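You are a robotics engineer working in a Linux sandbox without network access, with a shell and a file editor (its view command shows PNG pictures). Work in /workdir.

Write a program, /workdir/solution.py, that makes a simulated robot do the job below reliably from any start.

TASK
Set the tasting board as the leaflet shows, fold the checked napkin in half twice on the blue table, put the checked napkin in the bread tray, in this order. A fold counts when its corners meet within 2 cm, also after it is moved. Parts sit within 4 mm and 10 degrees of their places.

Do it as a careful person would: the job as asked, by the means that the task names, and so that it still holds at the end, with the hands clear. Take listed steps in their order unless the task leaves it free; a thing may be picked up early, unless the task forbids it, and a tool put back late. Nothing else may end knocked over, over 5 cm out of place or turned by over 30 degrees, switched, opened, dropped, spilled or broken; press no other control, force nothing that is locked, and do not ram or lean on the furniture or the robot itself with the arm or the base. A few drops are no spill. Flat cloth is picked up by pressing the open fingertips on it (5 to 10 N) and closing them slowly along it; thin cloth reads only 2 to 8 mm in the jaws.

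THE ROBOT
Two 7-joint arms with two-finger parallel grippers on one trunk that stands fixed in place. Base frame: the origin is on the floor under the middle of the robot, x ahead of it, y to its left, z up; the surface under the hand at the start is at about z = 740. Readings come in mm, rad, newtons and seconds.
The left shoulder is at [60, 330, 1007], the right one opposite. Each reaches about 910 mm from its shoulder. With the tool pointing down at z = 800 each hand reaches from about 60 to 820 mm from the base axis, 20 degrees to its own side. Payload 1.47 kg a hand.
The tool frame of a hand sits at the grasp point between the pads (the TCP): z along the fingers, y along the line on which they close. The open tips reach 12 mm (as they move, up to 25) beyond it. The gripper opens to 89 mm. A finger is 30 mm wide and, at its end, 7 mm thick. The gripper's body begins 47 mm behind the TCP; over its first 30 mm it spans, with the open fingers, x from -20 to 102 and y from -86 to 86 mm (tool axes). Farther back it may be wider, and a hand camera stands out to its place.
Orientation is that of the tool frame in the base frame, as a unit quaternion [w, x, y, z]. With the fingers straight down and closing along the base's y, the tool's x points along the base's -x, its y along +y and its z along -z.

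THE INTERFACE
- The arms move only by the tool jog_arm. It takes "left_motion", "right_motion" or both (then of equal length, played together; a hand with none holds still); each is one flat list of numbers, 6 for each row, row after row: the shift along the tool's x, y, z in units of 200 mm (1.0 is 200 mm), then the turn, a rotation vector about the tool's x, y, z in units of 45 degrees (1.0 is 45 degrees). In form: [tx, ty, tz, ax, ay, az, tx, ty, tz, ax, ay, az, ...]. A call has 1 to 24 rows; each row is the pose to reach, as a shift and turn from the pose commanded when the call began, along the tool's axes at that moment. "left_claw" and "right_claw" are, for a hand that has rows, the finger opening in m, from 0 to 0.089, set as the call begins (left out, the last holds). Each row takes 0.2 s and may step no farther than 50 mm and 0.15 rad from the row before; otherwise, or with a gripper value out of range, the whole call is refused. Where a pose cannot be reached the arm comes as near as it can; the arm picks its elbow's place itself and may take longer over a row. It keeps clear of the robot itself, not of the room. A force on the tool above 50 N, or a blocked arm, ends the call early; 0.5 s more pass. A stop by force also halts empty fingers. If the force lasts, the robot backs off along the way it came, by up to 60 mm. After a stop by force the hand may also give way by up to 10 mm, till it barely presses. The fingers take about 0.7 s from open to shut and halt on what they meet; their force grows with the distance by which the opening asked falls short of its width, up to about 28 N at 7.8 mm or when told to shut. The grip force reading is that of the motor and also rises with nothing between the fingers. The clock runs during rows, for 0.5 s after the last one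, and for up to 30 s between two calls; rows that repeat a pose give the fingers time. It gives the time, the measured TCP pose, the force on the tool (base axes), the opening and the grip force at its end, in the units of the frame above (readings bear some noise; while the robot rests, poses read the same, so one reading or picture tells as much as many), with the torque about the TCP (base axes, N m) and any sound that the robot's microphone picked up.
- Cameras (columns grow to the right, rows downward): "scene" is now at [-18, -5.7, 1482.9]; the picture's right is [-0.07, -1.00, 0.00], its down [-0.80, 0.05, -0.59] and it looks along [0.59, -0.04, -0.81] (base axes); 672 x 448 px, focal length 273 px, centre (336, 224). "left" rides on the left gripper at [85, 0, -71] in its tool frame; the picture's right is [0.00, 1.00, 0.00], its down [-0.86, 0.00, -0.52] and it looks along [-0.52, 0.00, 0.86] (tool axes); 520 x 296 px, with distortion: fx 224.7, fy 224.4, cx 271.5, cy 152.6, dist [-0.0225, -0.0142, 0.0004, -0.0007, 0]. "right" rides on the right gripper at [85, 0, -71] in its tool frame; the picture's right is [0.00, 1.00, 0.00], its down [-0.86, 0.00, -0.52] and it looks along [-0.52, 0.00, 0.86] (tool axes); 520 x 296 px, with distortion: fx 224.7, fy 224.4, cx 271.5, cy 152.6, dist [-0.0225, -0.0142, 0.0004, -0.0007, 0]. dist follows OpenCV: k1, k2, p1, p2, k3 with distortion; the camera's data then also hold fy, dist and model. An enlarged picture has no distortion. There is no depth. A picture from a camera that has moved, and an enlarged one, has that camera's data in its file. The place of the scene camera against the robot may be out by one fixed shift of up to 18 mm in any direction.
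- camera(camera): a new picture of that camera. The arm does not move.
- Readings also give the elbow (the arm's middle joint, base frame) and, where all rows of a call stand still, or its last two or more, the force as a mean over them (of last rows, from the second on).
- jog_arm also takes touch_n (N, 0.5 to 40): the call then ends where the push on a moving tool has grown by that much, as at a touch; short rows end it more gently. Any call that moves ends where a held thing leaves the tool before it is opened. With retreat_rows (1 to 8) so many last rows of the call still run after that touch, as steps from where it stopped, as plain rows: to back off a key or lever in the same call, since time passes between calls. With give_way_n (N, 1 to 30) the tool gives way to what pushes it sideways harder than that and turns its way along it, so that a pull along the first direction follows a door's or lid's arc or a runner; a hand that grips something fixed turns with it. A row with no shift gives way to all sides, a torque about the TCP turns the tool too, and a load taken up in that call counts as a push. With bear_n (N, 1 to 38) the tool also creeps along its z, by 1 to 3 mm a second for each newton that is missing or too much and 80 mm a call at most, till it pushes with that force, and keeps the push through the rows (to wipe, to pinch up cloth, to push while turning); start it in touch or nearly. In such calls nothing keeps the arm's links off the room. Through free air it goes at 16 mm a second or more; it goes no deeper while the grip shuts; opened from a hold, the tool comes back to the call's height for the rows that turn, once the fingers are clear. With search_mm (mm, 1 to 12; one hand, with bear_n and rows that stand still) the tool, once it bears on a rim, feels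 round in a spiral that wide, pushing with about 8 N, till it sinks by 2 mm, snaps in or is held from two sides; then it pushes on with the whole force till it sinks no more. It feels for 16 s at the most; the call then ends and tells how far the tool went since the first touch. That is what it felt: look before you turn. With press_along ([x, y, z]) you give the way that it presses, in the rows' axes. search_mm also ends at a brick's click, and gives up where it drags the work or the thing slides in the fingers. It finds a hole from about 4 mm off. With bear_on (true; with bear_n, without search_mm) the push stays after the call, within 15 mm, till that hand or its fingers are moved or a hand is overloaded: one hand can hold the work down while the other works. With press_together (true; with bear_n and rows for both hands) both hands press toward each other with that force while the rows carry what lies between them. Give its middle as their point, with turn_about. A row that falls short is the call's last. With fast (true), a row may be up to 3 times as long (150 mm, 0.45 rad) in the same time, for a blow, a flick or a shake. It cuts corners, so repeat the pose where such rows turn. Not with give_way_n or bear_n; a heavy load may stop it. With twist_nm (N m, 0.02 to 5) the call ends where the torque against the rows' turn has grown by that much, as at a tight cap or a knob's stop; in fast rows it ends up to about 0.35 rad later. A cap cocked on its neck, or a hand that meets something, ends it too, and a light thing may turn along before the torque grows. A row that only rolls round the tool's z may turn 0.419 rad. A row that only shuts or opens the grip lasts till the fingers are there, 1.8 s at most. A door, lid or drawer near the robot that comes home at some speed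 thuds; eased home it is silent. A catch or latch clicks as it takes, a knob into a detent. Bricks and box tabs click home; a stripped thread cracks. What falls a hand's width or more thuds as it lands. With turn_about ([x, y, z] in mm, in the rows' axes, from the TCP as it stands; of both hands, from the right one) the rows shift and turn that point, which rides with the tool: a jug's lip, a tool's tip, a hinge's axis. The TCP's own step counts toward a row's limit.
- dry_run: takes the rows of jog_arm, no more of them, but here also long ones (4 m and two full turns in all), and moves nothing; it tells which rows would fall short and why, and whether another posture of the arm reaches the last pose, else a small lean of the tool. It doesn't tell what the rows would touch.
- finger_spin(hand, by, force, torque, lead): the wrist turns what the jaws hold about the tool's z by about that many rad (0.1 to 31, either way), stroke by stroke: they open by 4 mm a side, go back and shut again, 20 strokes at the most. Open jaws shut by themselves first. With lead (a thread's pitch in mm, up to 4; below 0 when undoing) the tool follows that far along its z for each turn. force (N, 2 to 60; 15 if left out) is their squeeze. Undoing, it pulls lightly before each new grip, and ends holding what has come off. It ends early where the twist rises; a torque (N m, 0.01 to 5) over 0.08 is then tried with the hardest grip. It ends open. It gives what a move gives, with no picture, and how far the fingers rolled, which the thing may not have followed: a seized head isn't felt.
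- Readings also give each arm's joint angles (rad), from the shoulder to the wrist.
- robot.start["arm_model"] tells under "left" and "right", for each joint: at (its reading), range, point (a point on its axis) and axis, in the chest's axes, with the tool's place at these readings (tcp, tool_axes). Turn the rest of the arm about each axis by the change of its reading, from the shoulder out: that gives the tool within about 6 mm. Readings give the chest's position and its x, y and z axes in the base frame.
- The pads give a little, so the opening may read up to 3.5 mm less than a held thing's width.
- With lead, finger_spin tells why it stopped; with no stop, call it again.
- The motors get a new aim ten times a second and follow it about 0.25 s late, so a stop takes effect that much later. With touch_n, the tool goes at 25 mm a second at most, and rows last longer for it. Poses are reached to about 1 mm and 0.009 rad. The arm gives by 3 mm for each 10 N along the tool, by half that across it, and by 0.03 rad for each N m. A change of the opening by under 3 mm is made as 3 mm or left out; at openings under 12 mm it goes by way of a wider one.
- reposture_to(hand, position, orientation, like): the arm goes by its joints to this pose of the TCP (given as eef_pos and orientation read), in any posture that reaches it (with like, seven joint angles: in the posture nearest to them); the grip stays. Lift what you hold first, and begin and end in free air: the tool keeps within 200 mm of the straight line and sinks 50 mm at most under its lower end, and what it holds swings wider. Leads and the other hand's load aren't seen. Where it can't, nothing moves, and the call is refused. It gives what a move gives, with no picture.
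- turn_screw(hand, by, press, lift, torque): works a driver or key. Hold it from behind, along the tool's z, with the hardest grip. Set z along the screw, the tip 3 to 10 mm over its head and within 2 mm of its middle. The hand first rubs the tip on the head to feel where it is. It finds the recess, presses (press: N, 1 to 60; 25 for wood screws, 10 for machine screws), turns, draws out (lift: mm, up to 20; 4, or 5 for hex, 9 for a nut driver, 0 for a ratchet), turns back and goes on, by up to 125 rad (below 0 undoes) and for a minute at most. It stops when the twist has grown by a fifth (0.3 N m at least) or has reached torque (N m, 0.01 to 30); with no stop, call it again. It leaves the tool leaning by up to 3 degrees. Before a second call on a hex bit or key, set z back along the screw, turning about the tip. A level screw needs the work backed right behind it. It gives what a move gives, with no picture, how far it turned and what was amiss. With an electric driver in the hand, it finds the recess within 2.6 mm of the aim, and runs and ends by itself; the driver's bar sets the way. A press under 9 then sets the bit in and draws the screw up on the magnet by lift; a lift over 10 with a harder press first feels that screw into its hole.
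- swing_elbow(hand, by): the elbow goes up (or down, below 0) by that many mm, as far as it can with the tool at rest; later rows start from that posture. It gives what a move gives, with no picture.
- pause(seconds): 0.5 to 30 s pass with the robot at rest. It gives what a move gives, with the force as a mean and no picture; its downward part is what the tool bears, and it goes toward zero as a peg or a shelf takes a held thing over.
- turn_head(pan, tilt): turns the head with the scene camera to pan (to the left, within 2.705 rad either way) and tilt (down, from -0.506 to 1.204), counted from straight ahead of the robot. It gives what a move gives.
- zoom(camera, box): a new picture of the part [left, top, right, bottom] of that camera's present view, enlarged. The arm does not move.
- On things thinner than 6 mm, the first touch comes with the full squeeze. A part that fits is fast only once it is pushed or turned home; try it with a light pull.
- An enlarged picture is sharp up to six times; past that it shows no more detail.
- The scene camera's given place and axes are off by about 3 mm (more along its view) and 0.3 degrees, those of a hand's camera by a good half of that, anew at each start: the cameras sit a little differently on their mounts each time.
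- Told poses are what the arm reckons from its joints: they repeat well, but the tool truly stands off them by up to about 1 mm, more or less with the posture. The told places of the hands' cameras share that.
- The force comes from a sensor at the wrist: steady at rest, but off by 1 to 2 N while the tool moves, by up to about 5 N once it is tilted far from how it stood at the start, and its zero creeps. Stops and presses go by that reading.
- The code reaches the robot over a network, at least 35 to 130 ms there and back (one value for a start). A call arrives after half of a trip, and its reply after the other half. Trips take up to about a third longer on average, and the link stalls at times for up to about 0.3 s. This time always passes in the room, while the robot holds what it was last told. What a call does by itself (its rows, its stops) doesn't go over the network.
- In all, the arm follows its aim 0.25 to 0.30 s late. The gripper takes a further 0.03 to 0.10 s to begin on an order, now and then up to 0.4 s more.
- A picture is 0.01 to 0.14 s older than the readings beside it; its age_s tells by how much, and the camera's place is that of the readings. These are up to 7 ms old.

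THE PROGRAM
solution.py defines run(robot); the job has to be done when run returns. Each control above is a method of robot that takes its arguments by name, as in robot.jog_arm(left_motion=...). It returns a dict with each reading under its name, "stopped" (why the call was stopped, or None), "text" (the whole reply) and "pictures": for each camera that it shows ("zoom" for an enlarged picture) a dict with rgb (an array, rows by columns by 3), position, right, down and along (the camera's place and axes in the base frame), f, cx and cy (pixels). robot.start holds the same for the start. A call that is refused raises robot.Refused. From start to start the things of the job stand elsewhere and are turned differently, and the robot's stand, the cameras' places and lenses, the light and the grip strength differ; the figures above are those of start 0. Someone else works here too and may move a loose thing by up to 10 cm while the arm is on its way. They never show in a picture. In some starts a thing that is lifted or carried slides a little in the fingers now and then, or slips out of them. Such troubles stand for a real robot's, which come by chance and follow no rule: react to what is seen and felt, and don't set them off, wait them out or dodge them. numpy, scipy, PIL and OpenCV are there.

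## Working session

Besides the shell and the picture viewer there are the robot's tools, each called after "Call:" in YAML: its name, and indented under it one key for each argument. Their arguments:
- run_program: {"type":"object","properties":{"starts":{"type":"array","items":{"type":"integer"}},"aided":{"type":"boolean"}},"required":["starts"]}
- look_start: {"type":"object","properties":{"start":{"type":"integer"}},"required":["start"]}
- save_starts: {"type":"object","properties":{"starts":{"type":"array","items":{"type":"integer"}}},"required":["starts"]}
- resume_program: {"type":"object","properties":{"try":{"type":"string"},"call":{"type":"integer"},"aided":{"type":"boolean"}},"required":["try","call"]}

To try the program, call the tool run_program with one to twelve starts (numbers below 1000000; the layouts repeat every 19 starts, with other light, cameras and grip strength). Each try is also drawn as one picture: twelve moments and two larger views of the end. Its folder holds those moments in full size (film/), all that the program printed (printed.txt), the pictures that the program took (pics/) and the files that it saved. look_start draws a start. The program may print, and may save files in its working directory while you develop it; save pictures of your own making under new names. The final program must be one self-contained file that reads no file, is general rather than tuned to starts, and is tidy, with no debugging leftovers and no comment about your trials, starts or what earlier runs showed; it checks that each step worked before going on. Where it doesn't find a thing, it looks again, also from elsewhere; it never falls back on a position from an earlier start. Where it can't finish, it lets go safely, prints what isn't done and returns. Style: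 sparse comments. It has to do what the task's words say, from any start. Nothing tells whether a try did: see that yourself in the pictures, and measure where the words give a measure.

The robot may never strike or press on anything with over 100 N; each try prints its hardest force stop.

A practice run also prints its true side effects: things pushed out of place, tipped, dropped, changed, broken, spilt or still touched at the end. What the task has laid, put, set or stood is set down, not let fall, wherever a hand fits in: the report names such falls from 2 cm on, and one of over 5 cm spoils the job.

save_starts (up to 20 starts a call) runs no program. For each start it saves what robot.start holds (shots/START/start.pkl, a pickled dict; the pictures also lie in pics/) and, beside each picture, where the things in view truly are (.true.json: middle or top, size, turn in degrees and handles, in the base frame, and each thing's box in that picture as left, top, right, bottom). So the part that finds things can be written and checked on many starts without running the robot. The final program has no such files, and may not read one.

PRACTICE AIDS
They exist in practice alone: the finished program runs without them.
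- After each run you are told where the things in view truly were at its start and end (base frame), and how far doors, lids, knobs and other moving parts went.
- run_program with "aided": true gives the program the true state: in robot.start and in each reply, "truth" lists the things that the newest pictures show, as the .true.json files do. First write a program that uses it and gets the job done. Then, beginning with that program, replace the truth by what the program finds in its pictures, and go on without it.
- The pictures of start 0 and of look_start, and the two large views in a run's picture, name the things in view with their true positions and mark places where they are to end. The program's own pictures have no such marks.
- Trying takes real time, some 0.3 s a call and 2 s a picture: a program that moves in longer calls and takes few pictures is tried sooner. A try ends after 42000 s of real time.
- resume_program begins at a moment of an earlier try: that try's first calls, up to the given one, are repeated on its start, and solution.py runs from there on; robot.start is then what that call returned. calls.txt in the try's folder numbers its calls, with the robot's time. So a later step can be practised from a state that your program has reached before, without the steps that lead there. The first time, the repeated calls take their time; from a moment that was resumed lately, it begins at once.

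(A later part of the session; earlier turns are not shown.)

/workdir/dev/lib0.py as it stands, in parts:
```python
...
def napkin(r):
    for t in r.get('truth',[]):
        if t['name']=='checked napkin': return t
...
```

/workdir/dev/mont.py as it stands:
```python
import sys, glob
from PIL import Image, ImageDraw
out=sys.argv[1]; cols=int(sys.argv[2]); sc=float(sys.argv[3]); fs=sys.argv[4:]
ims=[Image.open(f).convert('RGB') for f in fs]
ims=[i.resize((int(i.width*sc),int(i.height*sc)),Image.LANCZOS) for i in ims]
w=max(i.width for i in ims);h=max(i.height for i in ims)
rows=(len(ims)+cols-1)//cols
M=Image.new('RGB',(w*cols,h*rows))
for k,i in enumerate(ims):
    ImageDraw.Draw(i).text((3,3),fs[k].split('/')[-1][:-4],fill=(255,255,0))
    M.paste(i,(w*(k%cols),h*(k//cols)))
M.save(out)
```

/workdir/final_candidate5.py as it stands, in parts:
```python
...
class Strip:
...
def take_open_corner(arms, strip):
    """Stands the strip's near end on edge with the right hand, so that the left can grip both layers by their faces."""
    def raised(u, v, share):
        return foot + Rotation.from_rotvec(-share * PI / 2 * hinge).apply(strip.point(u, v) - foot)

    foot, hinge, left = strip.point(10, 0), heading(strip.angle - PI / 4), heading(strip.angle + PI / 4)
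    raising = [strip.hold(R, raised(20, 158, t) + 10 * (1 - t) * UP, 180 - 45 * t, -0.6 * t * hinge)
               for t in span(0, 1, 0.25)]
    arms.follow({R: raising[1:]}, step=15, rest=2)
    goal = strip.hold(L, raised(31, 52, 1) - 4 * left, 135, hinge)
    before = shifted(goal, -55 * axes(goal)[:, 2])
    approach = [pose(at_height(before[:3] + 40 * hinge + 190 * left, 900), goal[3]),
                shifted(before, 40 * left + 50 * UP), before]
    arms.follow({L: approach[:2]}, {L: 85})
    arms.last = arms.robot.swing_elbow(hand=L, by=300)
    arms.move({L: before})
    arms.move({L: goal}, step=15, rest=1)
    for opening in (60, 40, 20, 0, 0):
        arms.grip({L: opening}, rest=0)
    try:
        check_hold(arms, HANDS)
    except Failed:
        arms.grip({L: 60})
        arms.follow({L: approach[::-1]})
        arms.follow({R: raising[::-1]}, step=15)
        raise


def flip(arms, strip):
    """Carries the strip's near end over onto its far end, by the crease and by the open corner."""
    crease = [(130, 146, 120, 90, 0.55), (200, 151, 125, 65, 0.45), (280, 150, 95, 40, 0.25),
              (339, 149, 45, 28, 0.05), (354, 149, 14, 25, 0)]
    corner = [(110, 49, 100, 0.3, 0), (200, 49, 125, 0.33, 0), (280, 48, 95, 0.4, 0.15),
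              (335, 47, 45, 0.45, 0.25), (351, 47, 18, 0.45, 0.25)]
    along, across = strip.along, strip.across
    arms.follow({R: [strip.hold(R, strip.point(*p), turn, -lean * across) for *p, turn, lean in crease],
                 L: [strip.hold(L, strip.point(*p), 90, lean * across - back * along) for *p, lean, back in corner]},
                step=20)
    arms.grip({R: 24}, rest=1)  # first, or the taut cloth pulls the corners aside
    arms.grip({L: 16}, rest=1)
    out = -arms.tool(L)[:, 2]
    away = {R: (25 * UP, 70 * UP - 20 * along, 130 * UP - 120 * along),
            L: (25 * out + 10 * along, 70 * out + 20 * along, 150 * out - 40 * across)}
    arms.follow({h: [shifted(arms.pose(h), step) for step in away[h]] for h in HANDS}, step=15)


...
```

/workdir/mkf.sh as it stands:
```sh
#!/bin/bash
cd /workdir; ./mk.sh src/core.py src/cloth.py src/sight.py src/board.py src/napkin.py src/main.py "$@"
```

Call:
resume_program:
  try: "187_start223"
  call: 349
  aided: true

```text
start 223: the program ran to its end; ended at 487 s after 27 calls; force stops 0; side effects: none; picture: runs/189_start223/film.png
truly, at the start (base frame, mm): beer tasting board middle [657.0, -221.0, 751.0], turned -80.0 degrees; tasting glass middle [494.0, -111.0, 784.0], turned 54.0 degrees; wheat beer card middle [370.0, -258.0, 770.0], turned -90.0 degrees; tasting glass middle [312.0, -174.0, 784.0], turned -94.0 degrees; pale beer card middle [370.0, -125.0, 770.0], turned -90.0 degrees; tasting glass middle [333.0, -453.0, 784.0], turned 179.0 degrees; amber beer card middle [370.0, -324.0, 770.0], turned -90.0 degrees; tasting glass middle [489.0, -415.0, 784.0], turned -59.0 degrees; hoppy beer card middle [370.0, -192.0, 770.0], turned -90.0 degrees;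 checked napkin middle [507.0, 146.0, 740.0], its own corners [[312.0, 323.0, 741.0], [333.0, -39.0, 741.0], [693.0, -25.0, 741.0], [671.0, 338.0, 741.0]], 100% lying open; blue table top [645.0, 120.0, 740.0], turned -90.0 degrees; bread tray top [541.0, 522.0, 745.0], turned -97.0 degrees; leaflet middle [858.0, -238.0, 873.0], turned -88.0 degrees
truly, at the end (base frame, mm): beer tasting board middle [657.0, -221.0, 751.0], turned -80.0 degrees; tasting glass middle [654.0, -111.0, 793.0], turned 54.0 degrees; wheat beer card middle [597.0, -122.0, 774.0], turned -80.0 degrees; tasting glass middle [667.0, -182.0, 793.0], turned -144.0 degrees; pale beer card middle [610.0, -192.0, 774.0], turned -80.0 degrees; tasting glass middle [680.0, -253.0, 793.0], turned 179.0 degrees; amber beer card middle [623.0, -264.0, 774.0], turned -80.0 degrees; tasting glass middle [692.0, -324.0, 793.0], turned -59.0 degrees; hoppy beer card middle [636.0, -335.0, 774.0], turned -80.0 degrees; checked napkin middle [594.0, 139.0, 744.0], its own corners [[584.0, 262.0, 742.0], [593.0, 260.0, 744.0], [583.0, 265.0, 744.0], [581.0, 250.0, 741.0]], 27% lying open; blue table top [645.0, 120.0, 740.0], turned -90.0 degrees; bread tray top [541.0, 522.0, 745.0], turned -97.0 degrees; bread tray middle [541.0, 522.0, 755.0], turned -97.0 degrees
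{'side': 16}
FOLD [[16,12,11],[1,-9,-6],[3,3,1]] C1-C2 [4, 11, 0] = 16
```

Call:
resume_program:
  try: "187_start223"
  call: 349
  aided: true

```text
start 223: the program ran to its end; ended at 488 s after 27 calls; force stops 0; side effects: none; picture: runs/190_start223/film.png
truly, at the start (base frame, mm): beer tasting board middle [657.0, -221.0, 751.0], turned -80.0 degrees; tasting glass middle [494.0, -111.0, 784.0], turned 54.0 degrees; wheat beer card middle [370.0, -258.0, 770.0], turned -90.0 degrees; tasting glass middle [312.0, -174.0, 784.0], turned -94.0 degrees; pale beer card middle [370.0, -125.0, 770.0], turned -90.0 degrees; tasting glass middle [333.0, -453.0, 784.0], turned 179.0 degrees; amber beer card middle [370.0, -324.0, 770.0], turned -90.0 degrees; tasting glass middle [489.0, -415.0, 784.0], turned -59.0 degrees; hoppy beer card middle [370.0, -192.0, 770.0], turned -90.0 degrees; checked napkin middle [507.0, 146.0, 740.0], its own corners [[312.0, 323.0, 741.0], [333.0, -39.0, 741.0], [693.0, -25.0, 741.0], [671.0, 338.0, 741.0]], 100% lying open; blue table top [645.0, 120.0, 740.0], turned -90.0 degrees; bread tray top [541.0, 522.0, 745.0], turned -97.0 degrees; leaflet middle [858.0, -238.0, 873.0], turned -88.0 degrees
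truly, at the end (base frame, mm): beer tasting board middle [657.0, -221.0, 751.0], turned -80.0 degrees; tasting glass middle [654.0, -111.0, 793.0], turned 54.0 degrees; wheat beer card middle [597.0, -122.0, 774.0], turned -80.0 degrees; tasting glass middle [667.0, -182.0, 793.0], turned -144.0 degrees; pale beer card middle [610.0, -192.0, 774.0], turned -80.0 degrees; tasting glass middle [680.0, -253.0, 793.0], turned 179.0 degrees; amber beer card middle [623.0, -264.0, 774.0], turned -80.0 degrees; tasting glass middle [692.0, -324.0, 793.0], turned -59.0 degrees; hoppy beer card middle [636.0, -335.0, 774.0], turned -80.0 degrees; checked napkin middle [593.0, 135.0, 744.0], its own corners [[580.0, 260.0, 742.0], [584.0, 252.0, 743.0], [581.0, 258.0, 750.0], [577.0, 248.0, 741.0]], 27% lying open; blue table top [645.0, 120.0, 740.0], turned -90.0 degrees; bread tray top [541.0, 522.0, 745.0], turned -97.0 degrees; bread tray middle [541.0, 522.0, 755.0], turned -97.0 degrees
{'side': -8}
FOLD [[8,10,11],[2,-4,-6],[2,9,1]] C1-C2 [-2, 6, -7] = 14
```

Call:
resume_program:
  try: "187_start223"
  call: 349
  aided: true

```text
start 223: the program ran to its end; ended at 487 s after 27 calls; force stops 0; side effects: none; picture: runs/191_start223/film.png
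truly, at the start (base frame, mm): beer tasting board middle [657.0, -221.0, 751.0], turned -80.0 degrees; tasting glass middle [494.0, -111.0, 784.0], turned 54.0 degrees; wheat beer card middle [370.0, -258.0, 770.0], turned -90.0 degrees; tasting glass middle [312.0, -174.0, 784.0], turned -94.0 degrees; pale beer card middle [370.0, -125.0, 770.0], turned -90.0 degrees; tasting glass middle [333.0, -453.0, 784.0], turned 179.0 degrees; amber beer card middle [370.0, -324.0, 770.0], turned -90.0 degrees; tasting glass middle [489.0, -415.0, 784.0], turned -59.0 degrees; hoppy beer card middle [370.0, -192.0, 770.0], turned -90.0 degrees; checked napkin middle [507.0, 146.0, 740.0], its own corners [[312.0, 323.0, 741.0], [333.0, -39.0, 741.0], [693.0, -25.0, 741.0], [671.0, 338.0, 741.0]], 100% lying open; blue table top [645.0, 120.0, 740.0], turned -90.0 degrees; bread tray top [541.0, 522.0, 745.0], turned -97.0 degrees; leaflet middle [858.0, -238.0, 873.0], turned -88.0 degrees
truly, at the end (base frame, mm): beer tasting board middle [657.0, -221.0, 751.0], turned -80.0 degrees; tasting glass middle [654.0, -111.0, 793.0], turned 54.0 degrees; wheat beer card middle [597.0, -122.0, 774.0], turned -80.0 degrees; tasting glass middle [667.0, -182.0, 793.0], turned -144.0 degrees; pale beer card middle [610.0, -192.0, 774.0], turned -80.0 degrees; tasting glass middle [680.0, -253.0, 793.0], turned 179.0 degrees; amber beer card middle [623.0, -264.0, 774.0], turned -80.0 degrees; tasting glass middle [692.0, -324.0, 793.0], turned -59.0 degrees; hoppy beer card middle [636.0, -335.0, 774.0], turned -80.0 degrees; checked napkin middle [591.0, 134.0, 744.0], its own corners [[579.0, 260.0, 742.0], [583.0, 255.0, 743.0], [574.0, 256.0, 746.0], [576.0, 248.0,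 741.0]], 27% lying open; blue table top [645.0, 120.0, 740.0], turned -90.0 degrees; bread tray top [541.0, 522.0, 745.0], turned -97.0 degrees; bread tray middle [541.0, 522.0, 755.0], turned -97.0 degrees
{'share': 0.85}
FOLD [[10,4,11],[0,-7,-6],[2,5,1]] C1-C2 [6, 7, -3] = 12
```

```bash
cd /workdir; python dev/mont.py pics/m.png 3 1 $(for r in 189 190 191; do ls runs/${r}_start223/pics/*.png | tail -5 | grep -v scene; done)
```

```text
(no output)
```

View /workdir/pics/m.png

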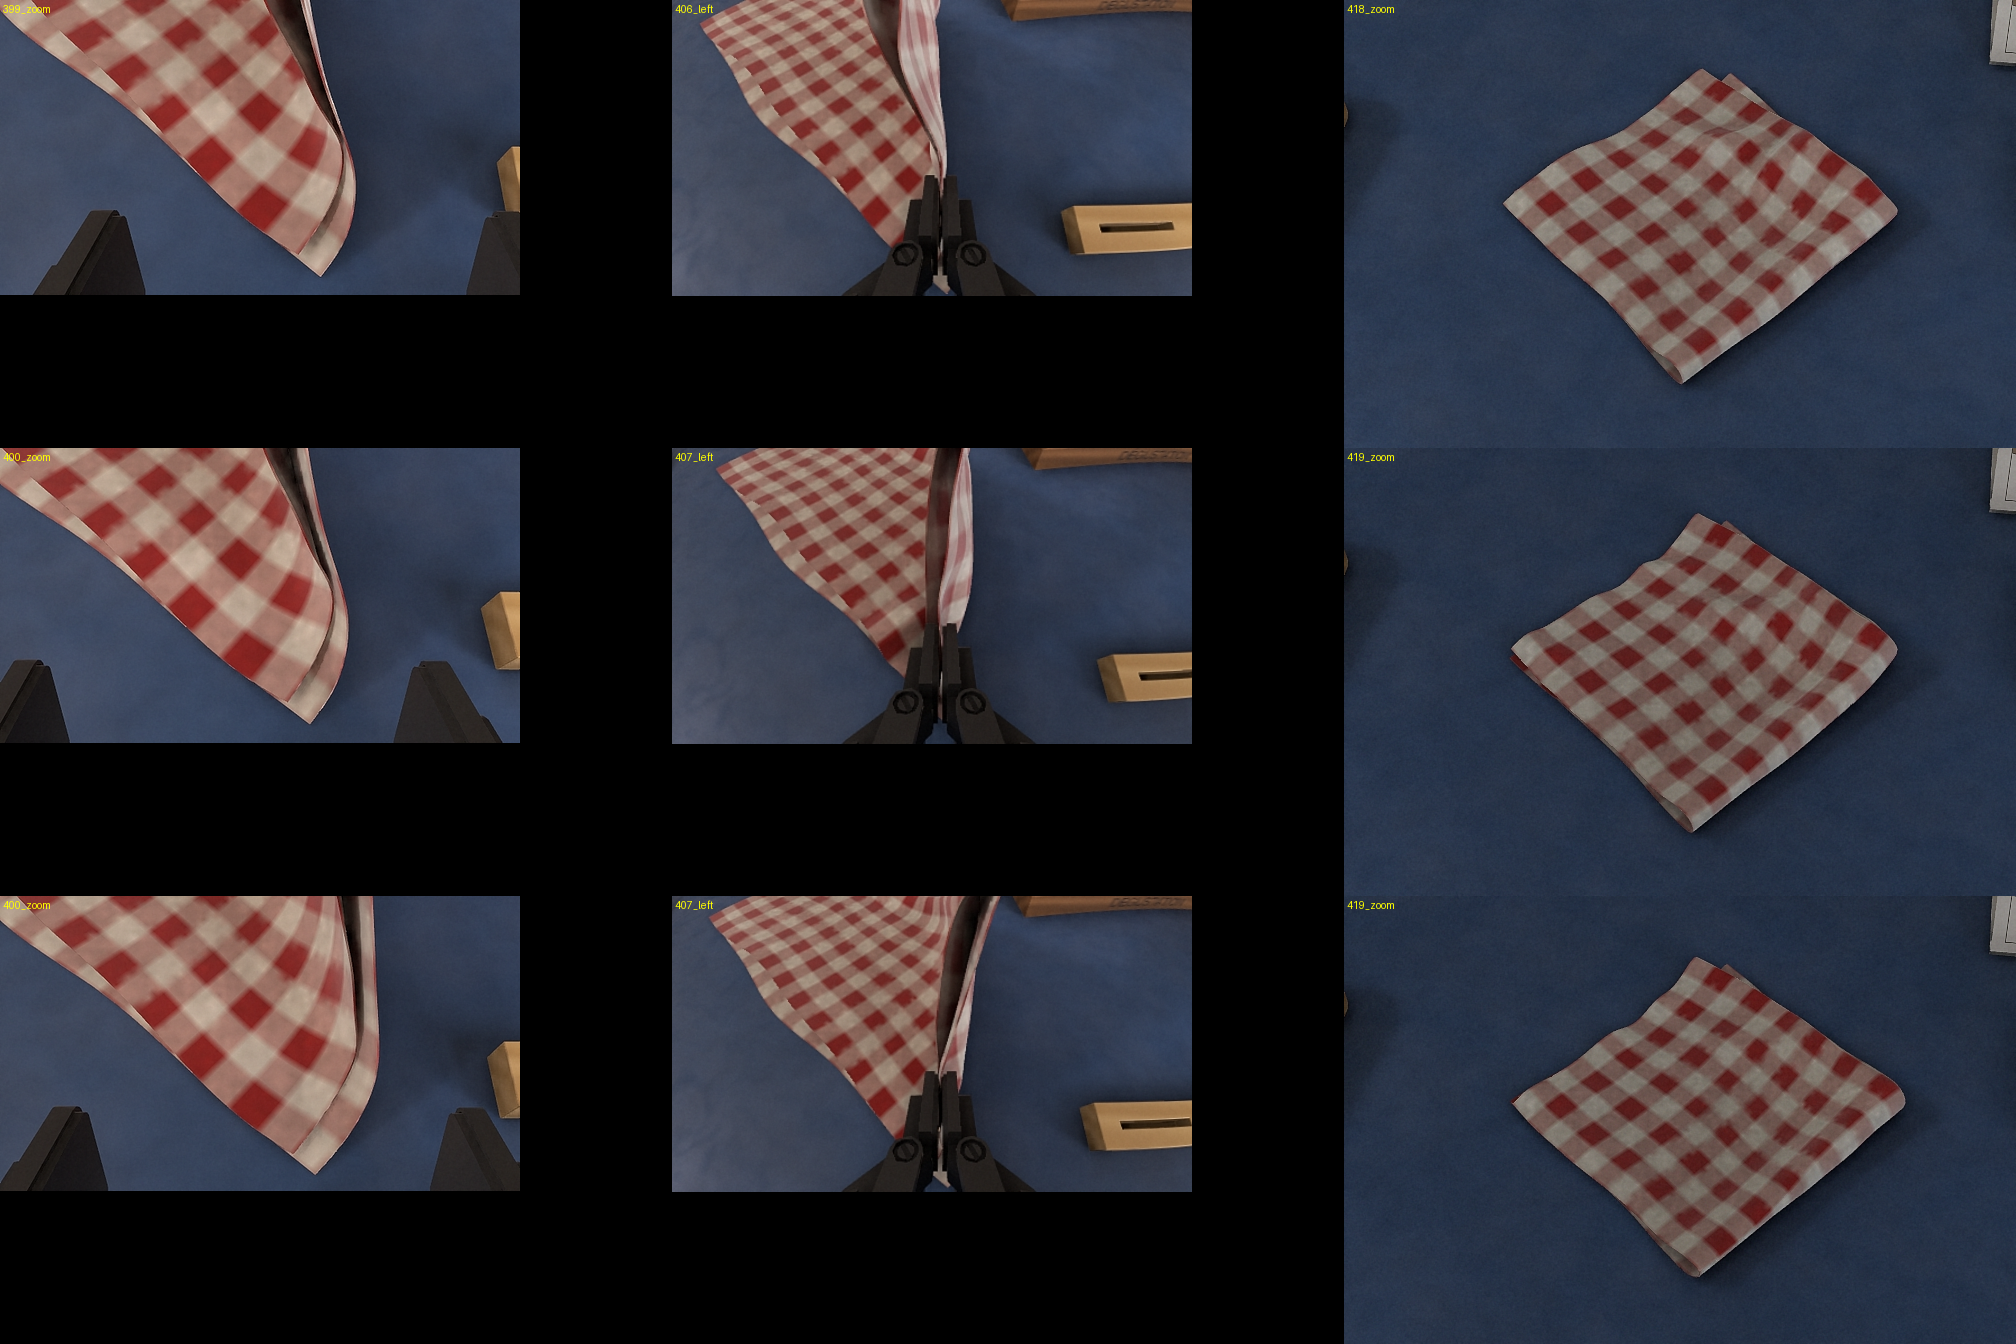

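```bash
cd /workdir && cp -r src src_bak21 && python - <<'E'
s=open('src/napkin.py').read()
s=s.replace("raised(31, 52, 1) - 4 * left","raised(31, 52, 1) + 7 * left")
s=s.replace("(335, 47, 45, 0.45, 0.25), (351, 47, 18, 0.45, 0.25)","(338, 47, 45, 0.45, 0.25), (354, 47, 18, 0.45, 0.25)")
open('src/napkin.py','w').write(s)
E
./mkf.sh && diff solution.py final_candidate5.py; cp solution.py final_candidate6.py
```

```text
1496c1496
<     goal = strip.hold(L, raised(31, 52, 1) + 7 * left, 135, hinge)
---
>     goal = strip.hold(L, raised(31, 52, 1) - 4 * left, 135, hinge)
1520c1520
<               (338, 47, 45, 0.45, 0.25), (354, 47, 18, 0.45, 0.25)]
---
>               (335, 47, 45, 0.45, 0.25), (351, 47, 18, 0.45, 0.25)]
```

Call:
run_program:
  starts: [250,251,252,253,254,255,256,257,258,259,260,261]

```text
start 250: the program ran to its end; ended at 841 s after 576 calls; force stops 0; side effects: none; picture: runs/192_start250/film.png
truly, at the start (base frame, mm): beer tasting board middle [560.0, -363.0, 751.0], turned 84.0 degrees; tasting glass middle [421.0, -232.0, 784.0], turned -118.0 degrees; wheat beer card middle [320.0, -408.0, 770.0], turned -90.0 degrees; tasting glass middle [411.0, -433.0, 784.0], turned 49.0 degrees; pale beer card middle [320.0, -276.0, 770.0], turned -90.0 degrees; tasting glass middle [495.0, -581.0, 784.0], turned -149.0 degrees; amber beer card middle [320.0, -474.0, 770.0], turned -90.0 degrees; tasting glass middle [243.0, -188.0, 784.0], turned 128.0 degrees; hoppy beer card middle [320.0, -342.0, 770.0], turned -90.0 degrees; checked napkin middle [515.0, -3.0, 740.0], its own corners [[330.0, 184.0, 741.0], [331.0, -179.0, 741.0], [691.0, -184.0, 741.0], [690.0, 179.0, 741.0]], 100% lying open; blue table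 top [595.0, -30.0, 740.0], turned -90.0 degrees; bread tray top [434.0, 385.0, 745.0], turned -77.0 degrees; leaflet middle [802.0, -252.0, 873.0], turned -92.0 degrees; bread tray middle [434.0, 385.0, 755.0], turned -77.0 degrees
truly, at the end (base frame, mm): beer tasting board middle [560.0, -363.0, 751.0], turned 84.0 degrees; tasting glass middle [555.0, -253.0, 793.0], turned -118.0 degrees; wheat beer card middle [588.0, -474.0, 774.0], turned -96.0 degrees; tasting glass middle [540.0, -397.0, 793.0], turned 49.0 degrees; pale beer card middle [598.0, -403.0, 774.0], turned 84.0 degrees; tasting glass middle [533.0, -468.0, 793.0], turned -149.0 degrees; amber beer card middle [605.0, -331.0, 774.0], turned 84.0 degrees; tasting glass middle [548.0, -324.0, 793.0], turned 128.0 degrees; hoppy beer card middle [613.0, -259.0, 774.0], turned 84.0 degrees; checked napkin middle [426.0, 390.0, 748.0], its own corners [[501.0, 286.0, 747.0], [496.0, 291.0, 748.0], [502.0, 299.0, 750.0], [499.0, 294.0, 746.0]], 27% lying open; blue table top [595.0, -30.0, 740.0], turned -90.0 degrees; bread tray top [434.0, 385.0, 745.0], turned -77.0 degrees; bread tray middle [434.0, 385.0, 755.0], turned -77.0 degrees; domed lid middle [480.0, 835.0, 748.0], turned -90.0 degrees; domed lid middle [570.0, 835.0, 748.0], turned -90.0 degrees
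an arm was stopped: stopped in row 1 (right hand): the held thing left the tool; the commanded pose is now the measured one; trying again
an arm was stopped: stopped in row 21 (right hand): the held thing left the tool; the commanded pose is now the measured one; trying again
the white card is not where it was; trying again

start 251: the program ran to its end; ended at 592 s after 416 calls; force stops 0; side effects: none; picture: runs/192_start251/film.png
truly, at the start (base frame, mm): beer tasting board middle [598.0, -326.0, 751.0], turned -107.0 degrees; tasting glass middle [364.0, -201.0, 784.0], turned -99.0 degrees; wheat beer card middle [320.0, -358.0, 770.0], turned -90.0 degrees; tasting glass middle [454.0, -188.0, 784.0], turned -111.0 degrees; pale beer card middle [320.0, -226.0, 770.0], turned -90.0 degrees; tasting glass middle [405.0, -361.0, 784.0], turned 149.0 degrees; amber beer card middle [320.0, -424.0, 770.0], turned -90.0 degrees; tasting glass middle [523.0, -531.0, 784.0], turned 93.0 degrees; hoppy beer card middle [320.0, -292.0, 770.0], turned -90.0 degrees; checked napkin middle [475.0, 45.0, 740.0], its own corners [[291.0, 234.0, 741.0], [289.0, -129.0, 741.0], [650.0, -138.0, 741.0], [651.0, 226.0, 741.0]], 100% lying open; blue table top [595.0, 20.0, 740.0], turned -90.0 degrees; bread tray top [501.0, 437.0, 745.0], turned -75.0 degrees
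truly, at the end (base frame, mm): beer tasting board middle [598.0, -326.0, 751.0], turned -107.0 degrees; tasting glass middle [624.0, -298.0, 793.0], turned -68.0 degrees; wheat beer card middle [589.0, -211.0, 774.0], turned -107.0 degrees; tasting glass middle [645.0, -227.0, 793.0], turned -110.0 degrees; pale beer card middle [568.0, -280.0, 774.0], turned -107.0 degrees; tasting glass middle [603.0, -366.0, 793.0], turned 149.0 degrees; amber beer card middle [548.0, -348.0, 774.0], turned -107.0 degrees; tasting glass middle [582.0, -433.0, 793.0], turned 93.0 degrees; hoppy beer card middle [527.0, -417.0, 774.0], turned -107.0 degrees; checked napkin middle [499.0, 448.0, 748.0], its own corners [[571.0, 345.0, 747.0], [570.0, 348.0, 748.0], [577.0, 355.0, 756.0], [569.0, 358.0, 746.0]], 26% lying open; blue table top [595.0, 20.0, 740.0], turned -90.0 degrees; bread tray top [501.0, 437.0, 745.0], turned -75.0 degrees; bread tray middle [501.0, 437.0, 755.0], turned -75.0 degrees; domed lid middle [480.0, 885.0, 748.0], turned -90.0 degrees
the yellow card does not stand in its slot; trying again
an arm was stopped: stopped in row 3 (right hand): the held thing left the tool; the commanded pose is now the measured one; trying again

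start 252: the program ran to its end; ended at 562 s after 402 calls; force stops 0; side effects: none; picture: runs/192_start252/film.png
truly, at the start (base frame, mm): beer tasting board middle [687.0, -382.0, 751.0], turned -92.0 degrees; tasting glass middle [538.0, -322.0, 784.0], turned -2.0 degrees; wheat beer card middle [370.0, -408.0, 770.0], turned -90.0 degrees; tasting glass middle [393.0, -593.0, 784.0], turned -136.0 degrees; pale beer card middle [370.0, -276.0, 770.0], turned -90.0 degrees; tasting glass middle [430.0, -224.0, 784.0], turned 31.0 degrees; amber beer card middle [370.0, -474.0, 770.0], turned -90.0 degrees; tasting glass middle [450.0, -400.0, 784.0], turned -139.0 degrees; hoppy beer card middle [370.0, -342.0, 770.0], turned -90.0 degrees; checked napkin middle [525.0, -5.0, 740.0], its own corners [[341.0, 184.0, 741.0], [339.0, -179.0, 741.0], [700.0, -188.0, 741.0], [701.0, 176.0, 741.0]], 100% lying open; blue table top [645.0, -30.0, 740.0], turned -90.0 degrees; bread tray top [602.0, 342.0, 745.0], turned -102.0 degrees
truly, at the end (base frame, mm): beer tasting board middle [687.0, -382.0, 751.0], turned -92.0 degrees; tasting glass middle [705.0, -345.0, 793.0], turned -3.0 degrees; wheat beer card middle [649.0, -271.0, 774.0], turned -92.0 degrees; tasting glass middle [700.0, -490.0, 793.0], turned -137.0 degrees; pale beer card middle [646.0, -344.0, 774.0], turned -92.0 degrees; tasting glass middle [708.0, -274.0, 793.0], turned 31.0 degrees; amber beer card middle [644.0, -416.0, 774.0], turned -92.0 degrees; tasting glass middle [703.0, -418.0, 793.0], turned -139.0 degrees; hoppy beer card middle [641.0, -488.0, 774.0], turned -92.0 degrees; checked napkin middle [600.0, 349.0, 748.0], its own corners [[634.0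, 225.0, 747.0], [627.0, 230.0, 749.0], [635.0, 237.0, 753.0], [638.0, 234.0, 746.0]], 27% lying open; blue table top [645.0, -30.0, 740.0], turned -90.0 degrees; bread tray top [602.0, 342.0, 745.0], turned -102.0 degrees; domed lid middle [530.0, 835.0, 748.0], turned -90.0 degrees

start 253: the program ran to its end; ended at 231 s after 195 calls; force stops 0; side effects: none; picture: runs/192_start253/film.png
truly, at the start (base frame, mm): beer tasting board middle [534.0, -565.0, 751.0], turned -7.0 degrees; tasting glass middle [562.0, -429.0, 784.0], turned 4.0 degrees; wheat beer card middle [320.0, -458.0, 770.0], turned -90.0 degrees; tasting glass middle [243.0, -266.0, 784.0], turned -96.0 degrees; pale beer card middle [320.0, -326.0, 770.0], turned -90.0 degrees; tasting glass middle [271.0, -534.0, 784.0], turned 89.0 degrees; amber beer card middle [320.0, -524.0, 770.0], turned -90.0 degrees; tasting glass middle [387.0, -284.0, 784.0], turned -137.0 degrees; hoppy beer card middle [320.0, -392.0, 770.0], turned -90.0 degrees; checked napkin middle [438.0, -51.0, 740.0], its own corners [[256.0, 139.0, 741.0], [251.0, -224.0, 741.0], [611.0, -235.0, 741.0], [616.0, 128.0, 741.0]], 100% lying open; blue table top [595.0, -80.0, 740.0], turned -90.0 degrees; bread tray top [493.0, 343.0, 745.0], turned -83.0 degrees
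truly, at the end (base frame, mm): beer tasting board middle [534.0, -565.0, 751.0], turned -7.0 degrees; tasting glass middle [573.0, -554.0, 793.0], turned 4.0 degrees; wheat beer card middle [320.0, -458.0, 770.0], turned -90.0 degrees; tasting glass middle [446.0, -278.0, 765.0], turned -96.0 degrees; pale beer card middle [320.0, -326.0, 770.0], turned -90.0 degrees; tasting glass middle [429.0, -534.0, 793.0], turned 89.0 degrees; amber beer card middle [320.0, -524.0, 770.0], turned -90.0 degrees; tasting glass middle [500.0, -543.0, 793.0], turned -138.0 degrees; hoppy beer card middle [320.0, -392.0, 770.0], turned -90.0 degrees; checked napkin middle [438.0, -51.0, 740.0], its own corners [[256.0, 139.0, 741.0], [251.0, -224.0, 741.0], [611.0, -235.0, 741.0], [616.0, 128.0, 741.0]], 100% lying open; blue table top [595.0, -80.0, 740.0], turned -90.0 degrees; bread tray top [493.0, 343.0, 745.0], turned -83.0 degrees; bread tray middle [493.0, 343.0, 755.0], turned -83.0 degrees; domed lid middle [570.0, 785.0, 748.0], turned -90.0 degrees
an arm was stopped: stopped in row 20 (right hand): the held thing left the tool; the commanded pose is now the measured one; trying again
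a glass or card is not in sight; trying again
a glass or card is not in sight; trying again
Stopped: a glass or card is not in sight. Not done: set the tasting board, fold the napkin, put the napkin in the tray.

start 254: the program ran to its end; ended at 554 s after 398 calls; force stops 0; side effects: none; picture: runs/192_start254/film.png
truly, at the start (base frame, mm): beer tasting board middle [686.0, -250.0, 751.0], turned -87.0 degrees; tasting glass middle [541.0, -137.0, 784.0], turned 119.0 degrees; wheat beer card middle [370.0, -308.0, 770.0], turned -90.0 degrees; tasting glass middle [467.0, -220.0, 784.0], turned 8.0 degrees; pale beer card middle [370.0, -175.0, 770.0], turned -90.0 degrees; tasting glass middle [556.0, -398.0, 784.0], turned 128.0 degrees; amber beer card middle [370.0, -374.0, 770.0], turned -90.0 degrees; tasting glass middle [412.0, -475.0, 784.0], turned 50.0 degrees; hoppy beer card middle [370.0, -242.0, 770.0], turned -90.0 degrees; checked napkin middle [555.0, 101.0, 740.0], its own corners [[361.0, 279.0, 741.0], [380.0, -83.0, 741.0], [740.0, -71.0, 741.0], [720.0, 292.0, 741.0]], 100% lying open; blue table top [645.0, 70.0, 740.0], turned -90.0 degrees; bread tray top [496.0, 450.0, 745.0], turned -105.0 degrees; bread tray middle [496.0, 450.0, 755.0], turned -105.0 degrees
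truly, at the end (base frame, mm): beer tasting board middle [686.0, -249.0, 751.0], turned -87.0 degrees; tasting glass middle [696.0, -139.0, 793.0], turned 118.0 degrees; wheat beer card middle [638.0, -144.0, 774.0], turned -87.0 degrees; tasting glass middle [701.0, -211.0, 793.0], turned 7.0 degrees; pale beer card middle [643.0, -215.0, 774.0], turned -87.0 degrees; tasting glass middle [709.0, -356.0, 793.0], turned 128.0 degrees; amber beer card middle [646.0, -288.0, 774.0], turned -87.0 degrees; tasting glass middle [704.0, -284.0, 793.0], turned 49.0 degrees; hoppy beer card middle [650.0, -360.0, 774.0], turned -87.0 degrees; checked napkin middle [487.0, 462.0, 748.0], its own corners [[505.0, 338.0, 747.0], [509.0, 343.0, 748.0], [510.0, 344.0, 753.0], [509.0, 345.0, 746.0]], 26% lying open; blue table top [645.0, 70.0, 740.0], turned -90.0 degrees; bread tray top [496.0, 450.0, 745.0], turned -105.0 degrees; bread tray middle [496.0, 450.0, 755.0], turned -105.0 degrees

start 255: the program ran to its end; ended at 513 s after 380 calls; force stops 0; side effects: none; picture: runs/192_start255/film.png
truly, at the start (base frame, mm): beer tasting board middle [628.0, -309.0, 751.0], turned -86.0 degrees; tasting glass middle [380.0, -339.0, 784.0], turned -169.0 degrees; wheat beer card middle [320.0, -358.0, 770.0], turned -90.0 degrees; tasting glass middle [457.0, -457.0, 784.0], turned -77.0 degrees; pale beer card middle [320.0, -226.0, 770.0], turned -90.0 degrees; tasting glass middle [507.0, -342.0, 784.0], turned -175.0 degrees; amber beer card middle [320.0, -424.0, 770.0], turned -90.0 degrees; tasting glass middle [262.0, -256.0, 784.0], turned 85.0 degrees; hoppy beer card middle [320.0, -292.0, 770.0], turned -90.0 degrees; checked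 napkin middle [497.0, 40.0, 740.0], its own corners [[319.0, 234.0, 741.0], [306.0, -128.0, 741.0], [666.0, -148.0, 741.0], [679.0, 215.0, 741.0]], 100% lying open; blue table top [595.0, 20.0, 740.0], turned -90.0 degrees; bread tray top [574.0, 402.0, 745.0], turned -87.0 degrees
truly, at the end (base frame, mm): beer tasting board middle [628.0, -309.0, 751.0], turned -86.0 degrees; tasting glass middle [642.0, -271.0, 793.0], turned -169.0 degrees; wheat beer card middle [578.0, -204.0, 774.0], turned -86.0 degrees; tasting glass middle [652.0, -414.0, 793.0], turned -75.0 degrees; pale beer card middle [584.0, -275.0, 774.0], turned -86.0 degrees; tasting glass middle [647.0, -343.0, 793.0], turned -174.0 degrees; amber beer card middle [589.0, -347.0, 774.0], turned -86.0 degrees; tasting glass middle [637.0, -199.0, 793.0], turned 35.0 degrees; hoppy beer card middle [594.0, -420.0, 774.0], turned -86.0 degrees; checked napkin middle [573.0, 417.0, 749.0], its own corners [[642.0, 310.0, 747.0], [640.0, 318.0, 748.0], [645.0, 322.0, 753.0], [644.0, 321.0, 746.0]], 26% lying open; blue table top [595.0, 20.0, 740.0], turned -90.0 degrees; bread tray top [574.0, 402.0, 745.0], turned -87.0 degrees; domed lid middle [480.0, 885.0, 748.0], turned -90.0 degrees; bread tray middle [574.0, 402.0, 755.0], turned -87.0 degrees
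the glass is not where it was; trying again

start 256: the program ran to its end; ended at 578 s after 398 calls; force stops 0; side effects: none; picture: runs/192_start256/film.png
truly, at the start (base frame, mm): beer tasting board middle [585.0, -340.0, 751.0], turned 85.0 degrees; tasting glass middle [462.0, -175.0, 784.0], turned 168.0 degrees; wheat beer card middle [270.0, -308.0, 770.0], turned -90.0 degrees; tasting glass middle [337.0, -490.0, 784.0], turned -4.0 degrees; pale beer card middle [270.0, -176.0, 770.0], turned -90.0 degrees; tasting glass middle [335.0, -360.0, 784.0], turned 42.0 degrees; amber beer card middle [270.0, -374.0, 770.0], turned -90.0 degrees; tasting glass middle [440.0, -444.0, 784.0], turned 89.0 degrees; hoppy beer card middle [270.0, -242.0, 770.0], turned -90.0 degrees; checked napkin middle [441.0, 81.0, 740.0], its own corners [[286.0, 294.0, 741.0], [233.0, -65.0, 741.0], [588.0, -124.0, 741.0], [641.0, 235.0, 741.0]], 100% lying open; blue table top [545.0, 70.0, 740.0], turned -90.0 degrees; bread tray top [476.0, 452.0, 745.0], turned -82.0 degrees; leaflet middle [770.0, -222.0, 873.0], turned -89.0 degrees
truly, at the end (base frame, mm): beer tasting board middle [585.0, -340.0, 751.0], turned 85.0 degrees; tasting glass middle [578.0, -230.0, 793.0], turned 168.0 degrees; wheat beer card middle [617.0, -452.0, 774.0], turned 85.0 degrees; tasting glass middle [572.0, -301.0, 793.0], turned -4.0 degrees; pale beer card middle [624.0, -379.0, 774.0], turned 85.0 degrees; tasting glass middle [565.0, -373.0, 793.0], turned 42.0 degrees; amber beer card middle [630.0, -308.0, 774.0], turned 85.0 degrees; tasting glass middle [558.0, -445.0, 793.0], turned 89.0 degrees; hoppy beer card middle [637.0, -237.0,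 774.0], turned 85.0 degrees; checked napkin middle [477.0, 454.0, 748.0], its own corners [[541.0, 345.0, 747.0], [537.0, 350.0, 748.0], [541.0, 356.0, 751.0], [543.0, 354.0, 746.0]], 26% lying open; blue table top [545.0, 70.0, 740.0], turned -90.0 degrees; bread tray top [476.0, 452.0, 745.0], turned -82.0 degrees; bread tray middle [476.0, 452.0, 755.0], turned -82.0 degrees

start 257: the program ran to its end; ended at 516 s after 373 calls; force stops 0; side effects: none; picture: runs/192_start257/film.png
truly, at the start (base frame, mm): beer tasting board middle [666.0, -297.0, 751.0], turned -101.0 degrees; tasting glass middle [515.0, -176.0, 784.0], turned 23.0 degrees; wheat beer card middle [370.0, -308.0, 770.0], turned -90.0 degrees; tasting glass middle [321.0, -152.0, 784.0], turned -11.0 degrees; pale beer card middle [370.0, -175.0, 770.0], turned -90.0 degrees; tasting glass middle [496.0, -290.0, 784.0], turned -99.0 degrees; amber beer card middle [370.0, -374.0, 770.0], turned -90.0 degrees; tasting glass middle [429.0, -403.0, 784.0], turned 141.0 degrees; hoppy beer card middle [370.0, -242.0, 770.0], turned -90.0 degrees; checked napkin middle [547.0, 102.0, 740.0], its own corners [[366.0, 293.0, 741.0], [360.0, -70.0, 741.0], [719.0, -83.0, 741.0], [725.0, 281.0, 741.0]], 100% lying open; blue table top [645.0, 70.0, 740.0], turned -90.0 degrees; bread tray top [477.0, 481.0, 745.0], turned -110.0 degrees; leaflet middle [880.0, -218.0, 873.0], turned -90.0 degrees
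truly, at the end (base frame, mm): beer tasting board middle [666.0, -297.0, 751.0], turned -101.0 degrees; tasting glass middle [703.0, -194.0, 793.0], turned 23.0 degrees; wheat beer card middle [645.0, -183.0, 774.0], turned -101.0 degrees; tasting glass middle [689.0, -264.0, 793.0], turned -61.0 degrees; pale beer card middle [632.0, -253.0, 774.0], turned -101.0 degrees; tasting glass middle [675.0, -335.0, 793.0], turned -99.0 degrees; amber beer card middle [619.0, -324.0, 774.0], turned -101.0 degrees; tasting glass middle [662.0, -405.0, 793.0], turned 141.0 degrees; hoppy beer card middle [605.0, -395.0, 774.0], turned -101.0 degrees; checked napkin middle [469.0, 488.0, 749.0], its own corners [[469.0, 359.0, 747.0], [473.0, 368.0, 748.0], [478.0, 370.0, 752.0], [474.0, 370.0, 746.0]], 26% lying open; blue table top [645.0, 70.0, 740.0], turned -90.0 degrees; bread tray top [477.0, 481.0, 745.0], turned -110.0 degrees; bread tray middle [477.0, 481.0, 755.0], turned -110.0 degrees

start 258: the program ran to its end; ended at 528 s after 376 calls; force stops 0; side effects: none; picture: runs/192_start258/film.png
truly, at the start (base frame, mm): beer tasting board middle [638.0, -420.0, 751.0], turned -88.0 degrees; tasting glass middle [423.0, -341.0, 784.0], turned 39.0 degrees; wheat beer card middle [320.0, -458.0, 770.0], turned -90.0 degrees; tasting glass middle [270.0, -293.0, 784.0], turned 65.0 degrees; pale beer card middle [320.0, -326.0, 770.0], turned -90.0 degrees; amber beer card middle [320.0, -524.0, 770.0], turned -90.0 degrees; tasting glass middle [407.0, -505.0, 784.0], turned 98.0 degrees; hoppy beer card middle [320.0, -392.0, 770.0], turned -90.0 degrees; checked napkin middle [496.0, -57.0, 740.0], its own corners [[314.0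, 133.0, 741.0], [309.0, -230.0, 741.0], [669.0, -241.0, 741.0], [673.0, 123.0, 741.0]], 100% lying open; blue table top [595.0, -80.0, 740.0], turned -90.0 degrees; bread tray top [525.0, 330.0, 745.0], turned -78.0 degrees; leaflet middle [833.0, -358.0, 873.0], turned -91.0 degrees
truly, at the end (base frame, mm): beer tasting board middle [639.0, -420.0, 751.0], turned -88.0 degrees; tasting glass middle [650.0, -311.0, 793.0], turned 39.0 degrees; wheat beer card middle [592.0, -313.0, 774.0], turned -88.0 degrees; tasting glass middle [654.0, -383.0, 793.0], turned 26.0 degrees; pale beer card middle [595.0, -385.0, 774.0], turned -88.0 degrees; tasting glass middle [656.0, -455.0, 793.0], turned -108.0 degrees; amber beer card middle [599.0, -458.0, 774.0], turned -88.0 degrees; tasting glass middle [659.0, -527.0, 793.0], turned 98.0 degrees; hoppy beer card middle [601.0, -529.0, 774.0], turned -88.0 degrees; checked napkin middle [529.0, 339.0, 748.0], its own corners [[620.0, 251.0, 747.0], [616.0, 252.0, 748.0], [623.0, 264.0, 755.0], [619.0, 264.0, 746.0]], 26% lying open; blue table top [595.0, -80.0, 740.0], turned -90.0 degrees; bread tray top [525.0, 330.0, 745.0], turned -78.0 degrees; domed lid middle [480.0, 785.0, 748.0], turned -90.0 degrees; strawberry tiramisu cup middle [480.0, 875.0, 770.0], turned -50.0 degrees; domed lid middle [570.0, 785.0, 748.0], turned -90.0 degrees; bread tray middle [525.0, 330.0, 755.0], turned -78.0 degrees

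start 259: the program ran to its end; ended at 644 s after 452 calls; force stops 0; side effects: none; picture: runs/192_start259/film.png
truly, at the start (base frame, mm): beer tasting board middle [602.0, -335.0, 751.0], turned 88.0 degrees; tasting glass middle [427.0, -155.0, 784.0], turned 2.0 degrees; wheat beer card middle [320.0, -308.0, 770.0], turned -90.0 degrees; tasting glass middle [471.0, -327.0, 784.0], turned 115.0 degrees; pale beer card middle [320.0, -176.0, 770.0], turned -90.0 degrees; tasting glass middle [422.0, -236.0, 784.0], turned -71.0 degrees; amber beer card middle [320.0, -374.0, 770.0], turned -90.0 degrees; tasting glass middle [437.0, -491.0, 784.0], turned 147.0 degrees; hoppy beer card middle [320.0, -242.0, 770.0], turned -90.0 degrees; checked napkin middle [449.0, 94.0, 740.0], its own corners [[266.0, 283.0, 741.0], [263.0, -80.0, 741.0], [623.0, -89.0, 741.0], [626.0, 274.0, 741.0]], 100% lying open; blue table top [595.0, 70.0, 740.0], turned -90.0 degrees; bread tray top [488.0, 428.0, 745.0], turned -92.0 degrees; bread tray middle [488.0, 428.0, 755.0], turned -92.0 degrees
truly, at the end (base frame, mm): beer tasting board middle [602.0, -335.0, 751.0], turned 88.0 degrees; tasting glass middle [585.0, -369.0, 793.0], turned 2.0 degrees; wheat beer card middle [640.0, -444.0, 774.0], turned -92.0 degrees; tasting glass middle [588.0, -298.0, 793.0], turned 114.0 degrees; pale beer card middle [643.0, -373.0, 774.0], turned 88.0 degrees; tasting glass middle [590.0, -225.0, 793.0], turned -71.0 degrees; amber beer card middle [645.0, -300.0, 774.0], turned 88.0 degrees; tasting glass middle [582.0, -441.0, 793.0], turned 148.0 degrees; hoppy beer card middle [649.0, -228.0, 774.0], turned 88.0 degrees; checked napkin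 middle [484.0, 435.0, 748.0], its own corners [[531.0, 318.0, 746.0], [529.0, 322.0, 747.0], [538.0, 329.0, 752.0], [535.0, 325.0, 746.0]], 26% lying open; blue table top [595.0, 70.0, 740.0], turned -90.0 degrees; bread tray top [488.0, 428.0, 745.0], turned -92.0 degrees; bread tray middle [488.0, 428.0, 755.0], turned -92.0 degrees
an arm was stopped: stopped in row 6 (right hand): the held thing left the tool; the commanded pose is now the measured one; trying again

start 260: the program ran to its end; ended at 652 s after 442 calls; force stops 0; side effects: none; picture: runs/192_start260/film.png
truly, at the start (base frame, mm): beer tasting board middle [720.0, -357.0, 751.0], turned 90.0 degrees; tasting glass middle [601.0, -241.0, 784.0], turned 94.0 degrees; wheat beer card middle [420.0, -308.0, 770.0], turned -90.0 degrees; tasting glass middle [556.0, -419.0, 784.0], turned 150.0 degrees; pale beer card middle [420.0, -175.0, 770.0], turned -90.0 degrees; tasting glass middle [369.0, -139.0, 784.0], turned 109.0 degrees; amber beer card middle [420.0, -374.0, 770.0], turned -90.0 degrees; tasting glass middle [541.0, -335.0, 784.0], turned 166.0 degrees; hoppy beer card middle [420.0, -242.0, 770.0], turned -90.0 degrees; checked napkin middle [585.0, 50.0, 740.0], its own corners [[402.0, 240.0, 741.0], [399.0, -123.0, 741.0], [759.0, -133.0, 741.0], [762.0, 230.0, 741.0]], 100% lying open; blue table top [695.0, 70.0, 740.0], turned -90.0 degrees; bread tray top [612.0, 435.0, 745.0], turned -103.0 degrees; bread tray middle [612.0, 435.0, 755.0], turned -103.0 degrees; leaflet middle [901.0, -295.0, 873.0], turned -87.0 degrees
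truly, at the end (base frame, mm): beer tasting board middle [722.0, -357.0, 751.0], turned 91.0 degrees; tasting glass middle [703.0, -248.0, 793.0], turned 100.0 degrees; wheat beer card middle [765.0, -465.0, 774.0], turned 91.0 degrees; tasting glass middle [705.0, -393.0, 793.0], turned 150.0 degrees; pale beer card middle [762.0, -392.0, 774.0], turned 91.0 degrees; tasting glass middle [706.0, -464.0, 793.0], turned 86.0 degrees; amber beer card middle [763.0, -320.0, 774.0], turned 91.0 degrees; tasting glass middle [704.0, -321.0, 793.0], turned 167.0 degrees; hoppy beer card middle [760.0, -249.0, 774.0], turned 91.0 degrees; checked napkin middle [609.0, 445.0, 748.0], its own corners [[641.0, 323.0, 747.0], [634.0, 326.0, 748.0], [643.0, 332.0, 755.0], [645.0, 331.0, 746.0]], 27% lying open; blue table top [695.0, 70.0, 740.0], turned -90.0 degrees; bread tray top [612.0, 435.0, 745.0], turned -103.0 degrees; bread tray middle [612.0, 435.0, 755.0], turned -103.0 degrees

start 261: the program ran to its end; ended at 810 s after 569 calls; force stops 0; side effects: none; picture: runs/192_start261/film.png
truly, at the start (base frame, mm): beer tasting board middle [657.0, -221.0, 751.0], turned -80.0 degrees; tasting glass middle [494.0, -111.0, 784.0], turned 54.0 degrees; wheat beer card middle [370.0, -258.0, 770.0], turned -90.0 degrees; tasting glass middle [312.0, -174.0, 784.0], turned -94.0 degrees; pale beer card middle [370.0, -125.0, 770.0], turned -90.0 degrees; tasting glass middle [333.0, -453.0, 784.0], turned 179.0 degrees; amber beer card middle [370.0, -324.0, 770.0], turned -90.0 degrees; tasting glass middle [489.0, -415.0, 784.0], turned -59.0 degrees; hoppy beer card middle [370.0, -192.0, 770.0], turned -90.0 degrees; checked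 napkin middle [507.0, 146.0, 740.0], its own corners [[312.0, 323.0, 741.0], [333.0, -39.0, 741.0], [693.0, -25.0, 741.0], [671.0, 338.0, 741.0]], 100% lying open; blue table top [645.0, 120.0, 740.0], turned -90.0 degrees; bread tray top [541.0, 522.0, 745.0], turned -97.0 degrees
truly, at the end (base frame, mm): beer tasting board middle [657.0, -221.0, 751.0], turned -80.0 degrees; tasting glass middle [653.0, -112.0, 793.0], turned 54.0 degrees; wheat beer card middle [597.0, -122.0, 774.0], turned -80.0 degrees; tasting glass middle [667.0, -183.0, 793.0], turned -145.0 degrees; pale beer card middle [609.0, -194.0, 774.0], turned -80.0 degrees; tasting glass middle [680.0, -252.0, 793.0], turned 179.0 degrees; amber beer card middle [622.0, -264.0, 774.0], turned -80.0 degrees; tasting glass middle [693.0, -324.0, 793.0], turned -60.0 degrees; hoppy beer card middle [635.0, -335.0, 774.0], turned 100.0 degrees; checked napkin middle [536.0, 530.0, 748.0], its own corners [[575.0, 409.0, 747.0], [569.0, 414.0, 748.0], [580.0, 422.0, 753.0], [578.0, 417.0, 746.0]], 27% lying open; blue table top [645.0, 120.0, 740.0], turned -90.0 degrees; bread tray top [541.0, 522.0, 745.0], turned -97.0 degrees; bread tray middle [541.0, 522.0, 755.0], turned -97.0 degrees
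an arm was stopped: stopped in row 5 (right hand): the held thing left the tool; the commanded pose is now the measured one; trying again
```

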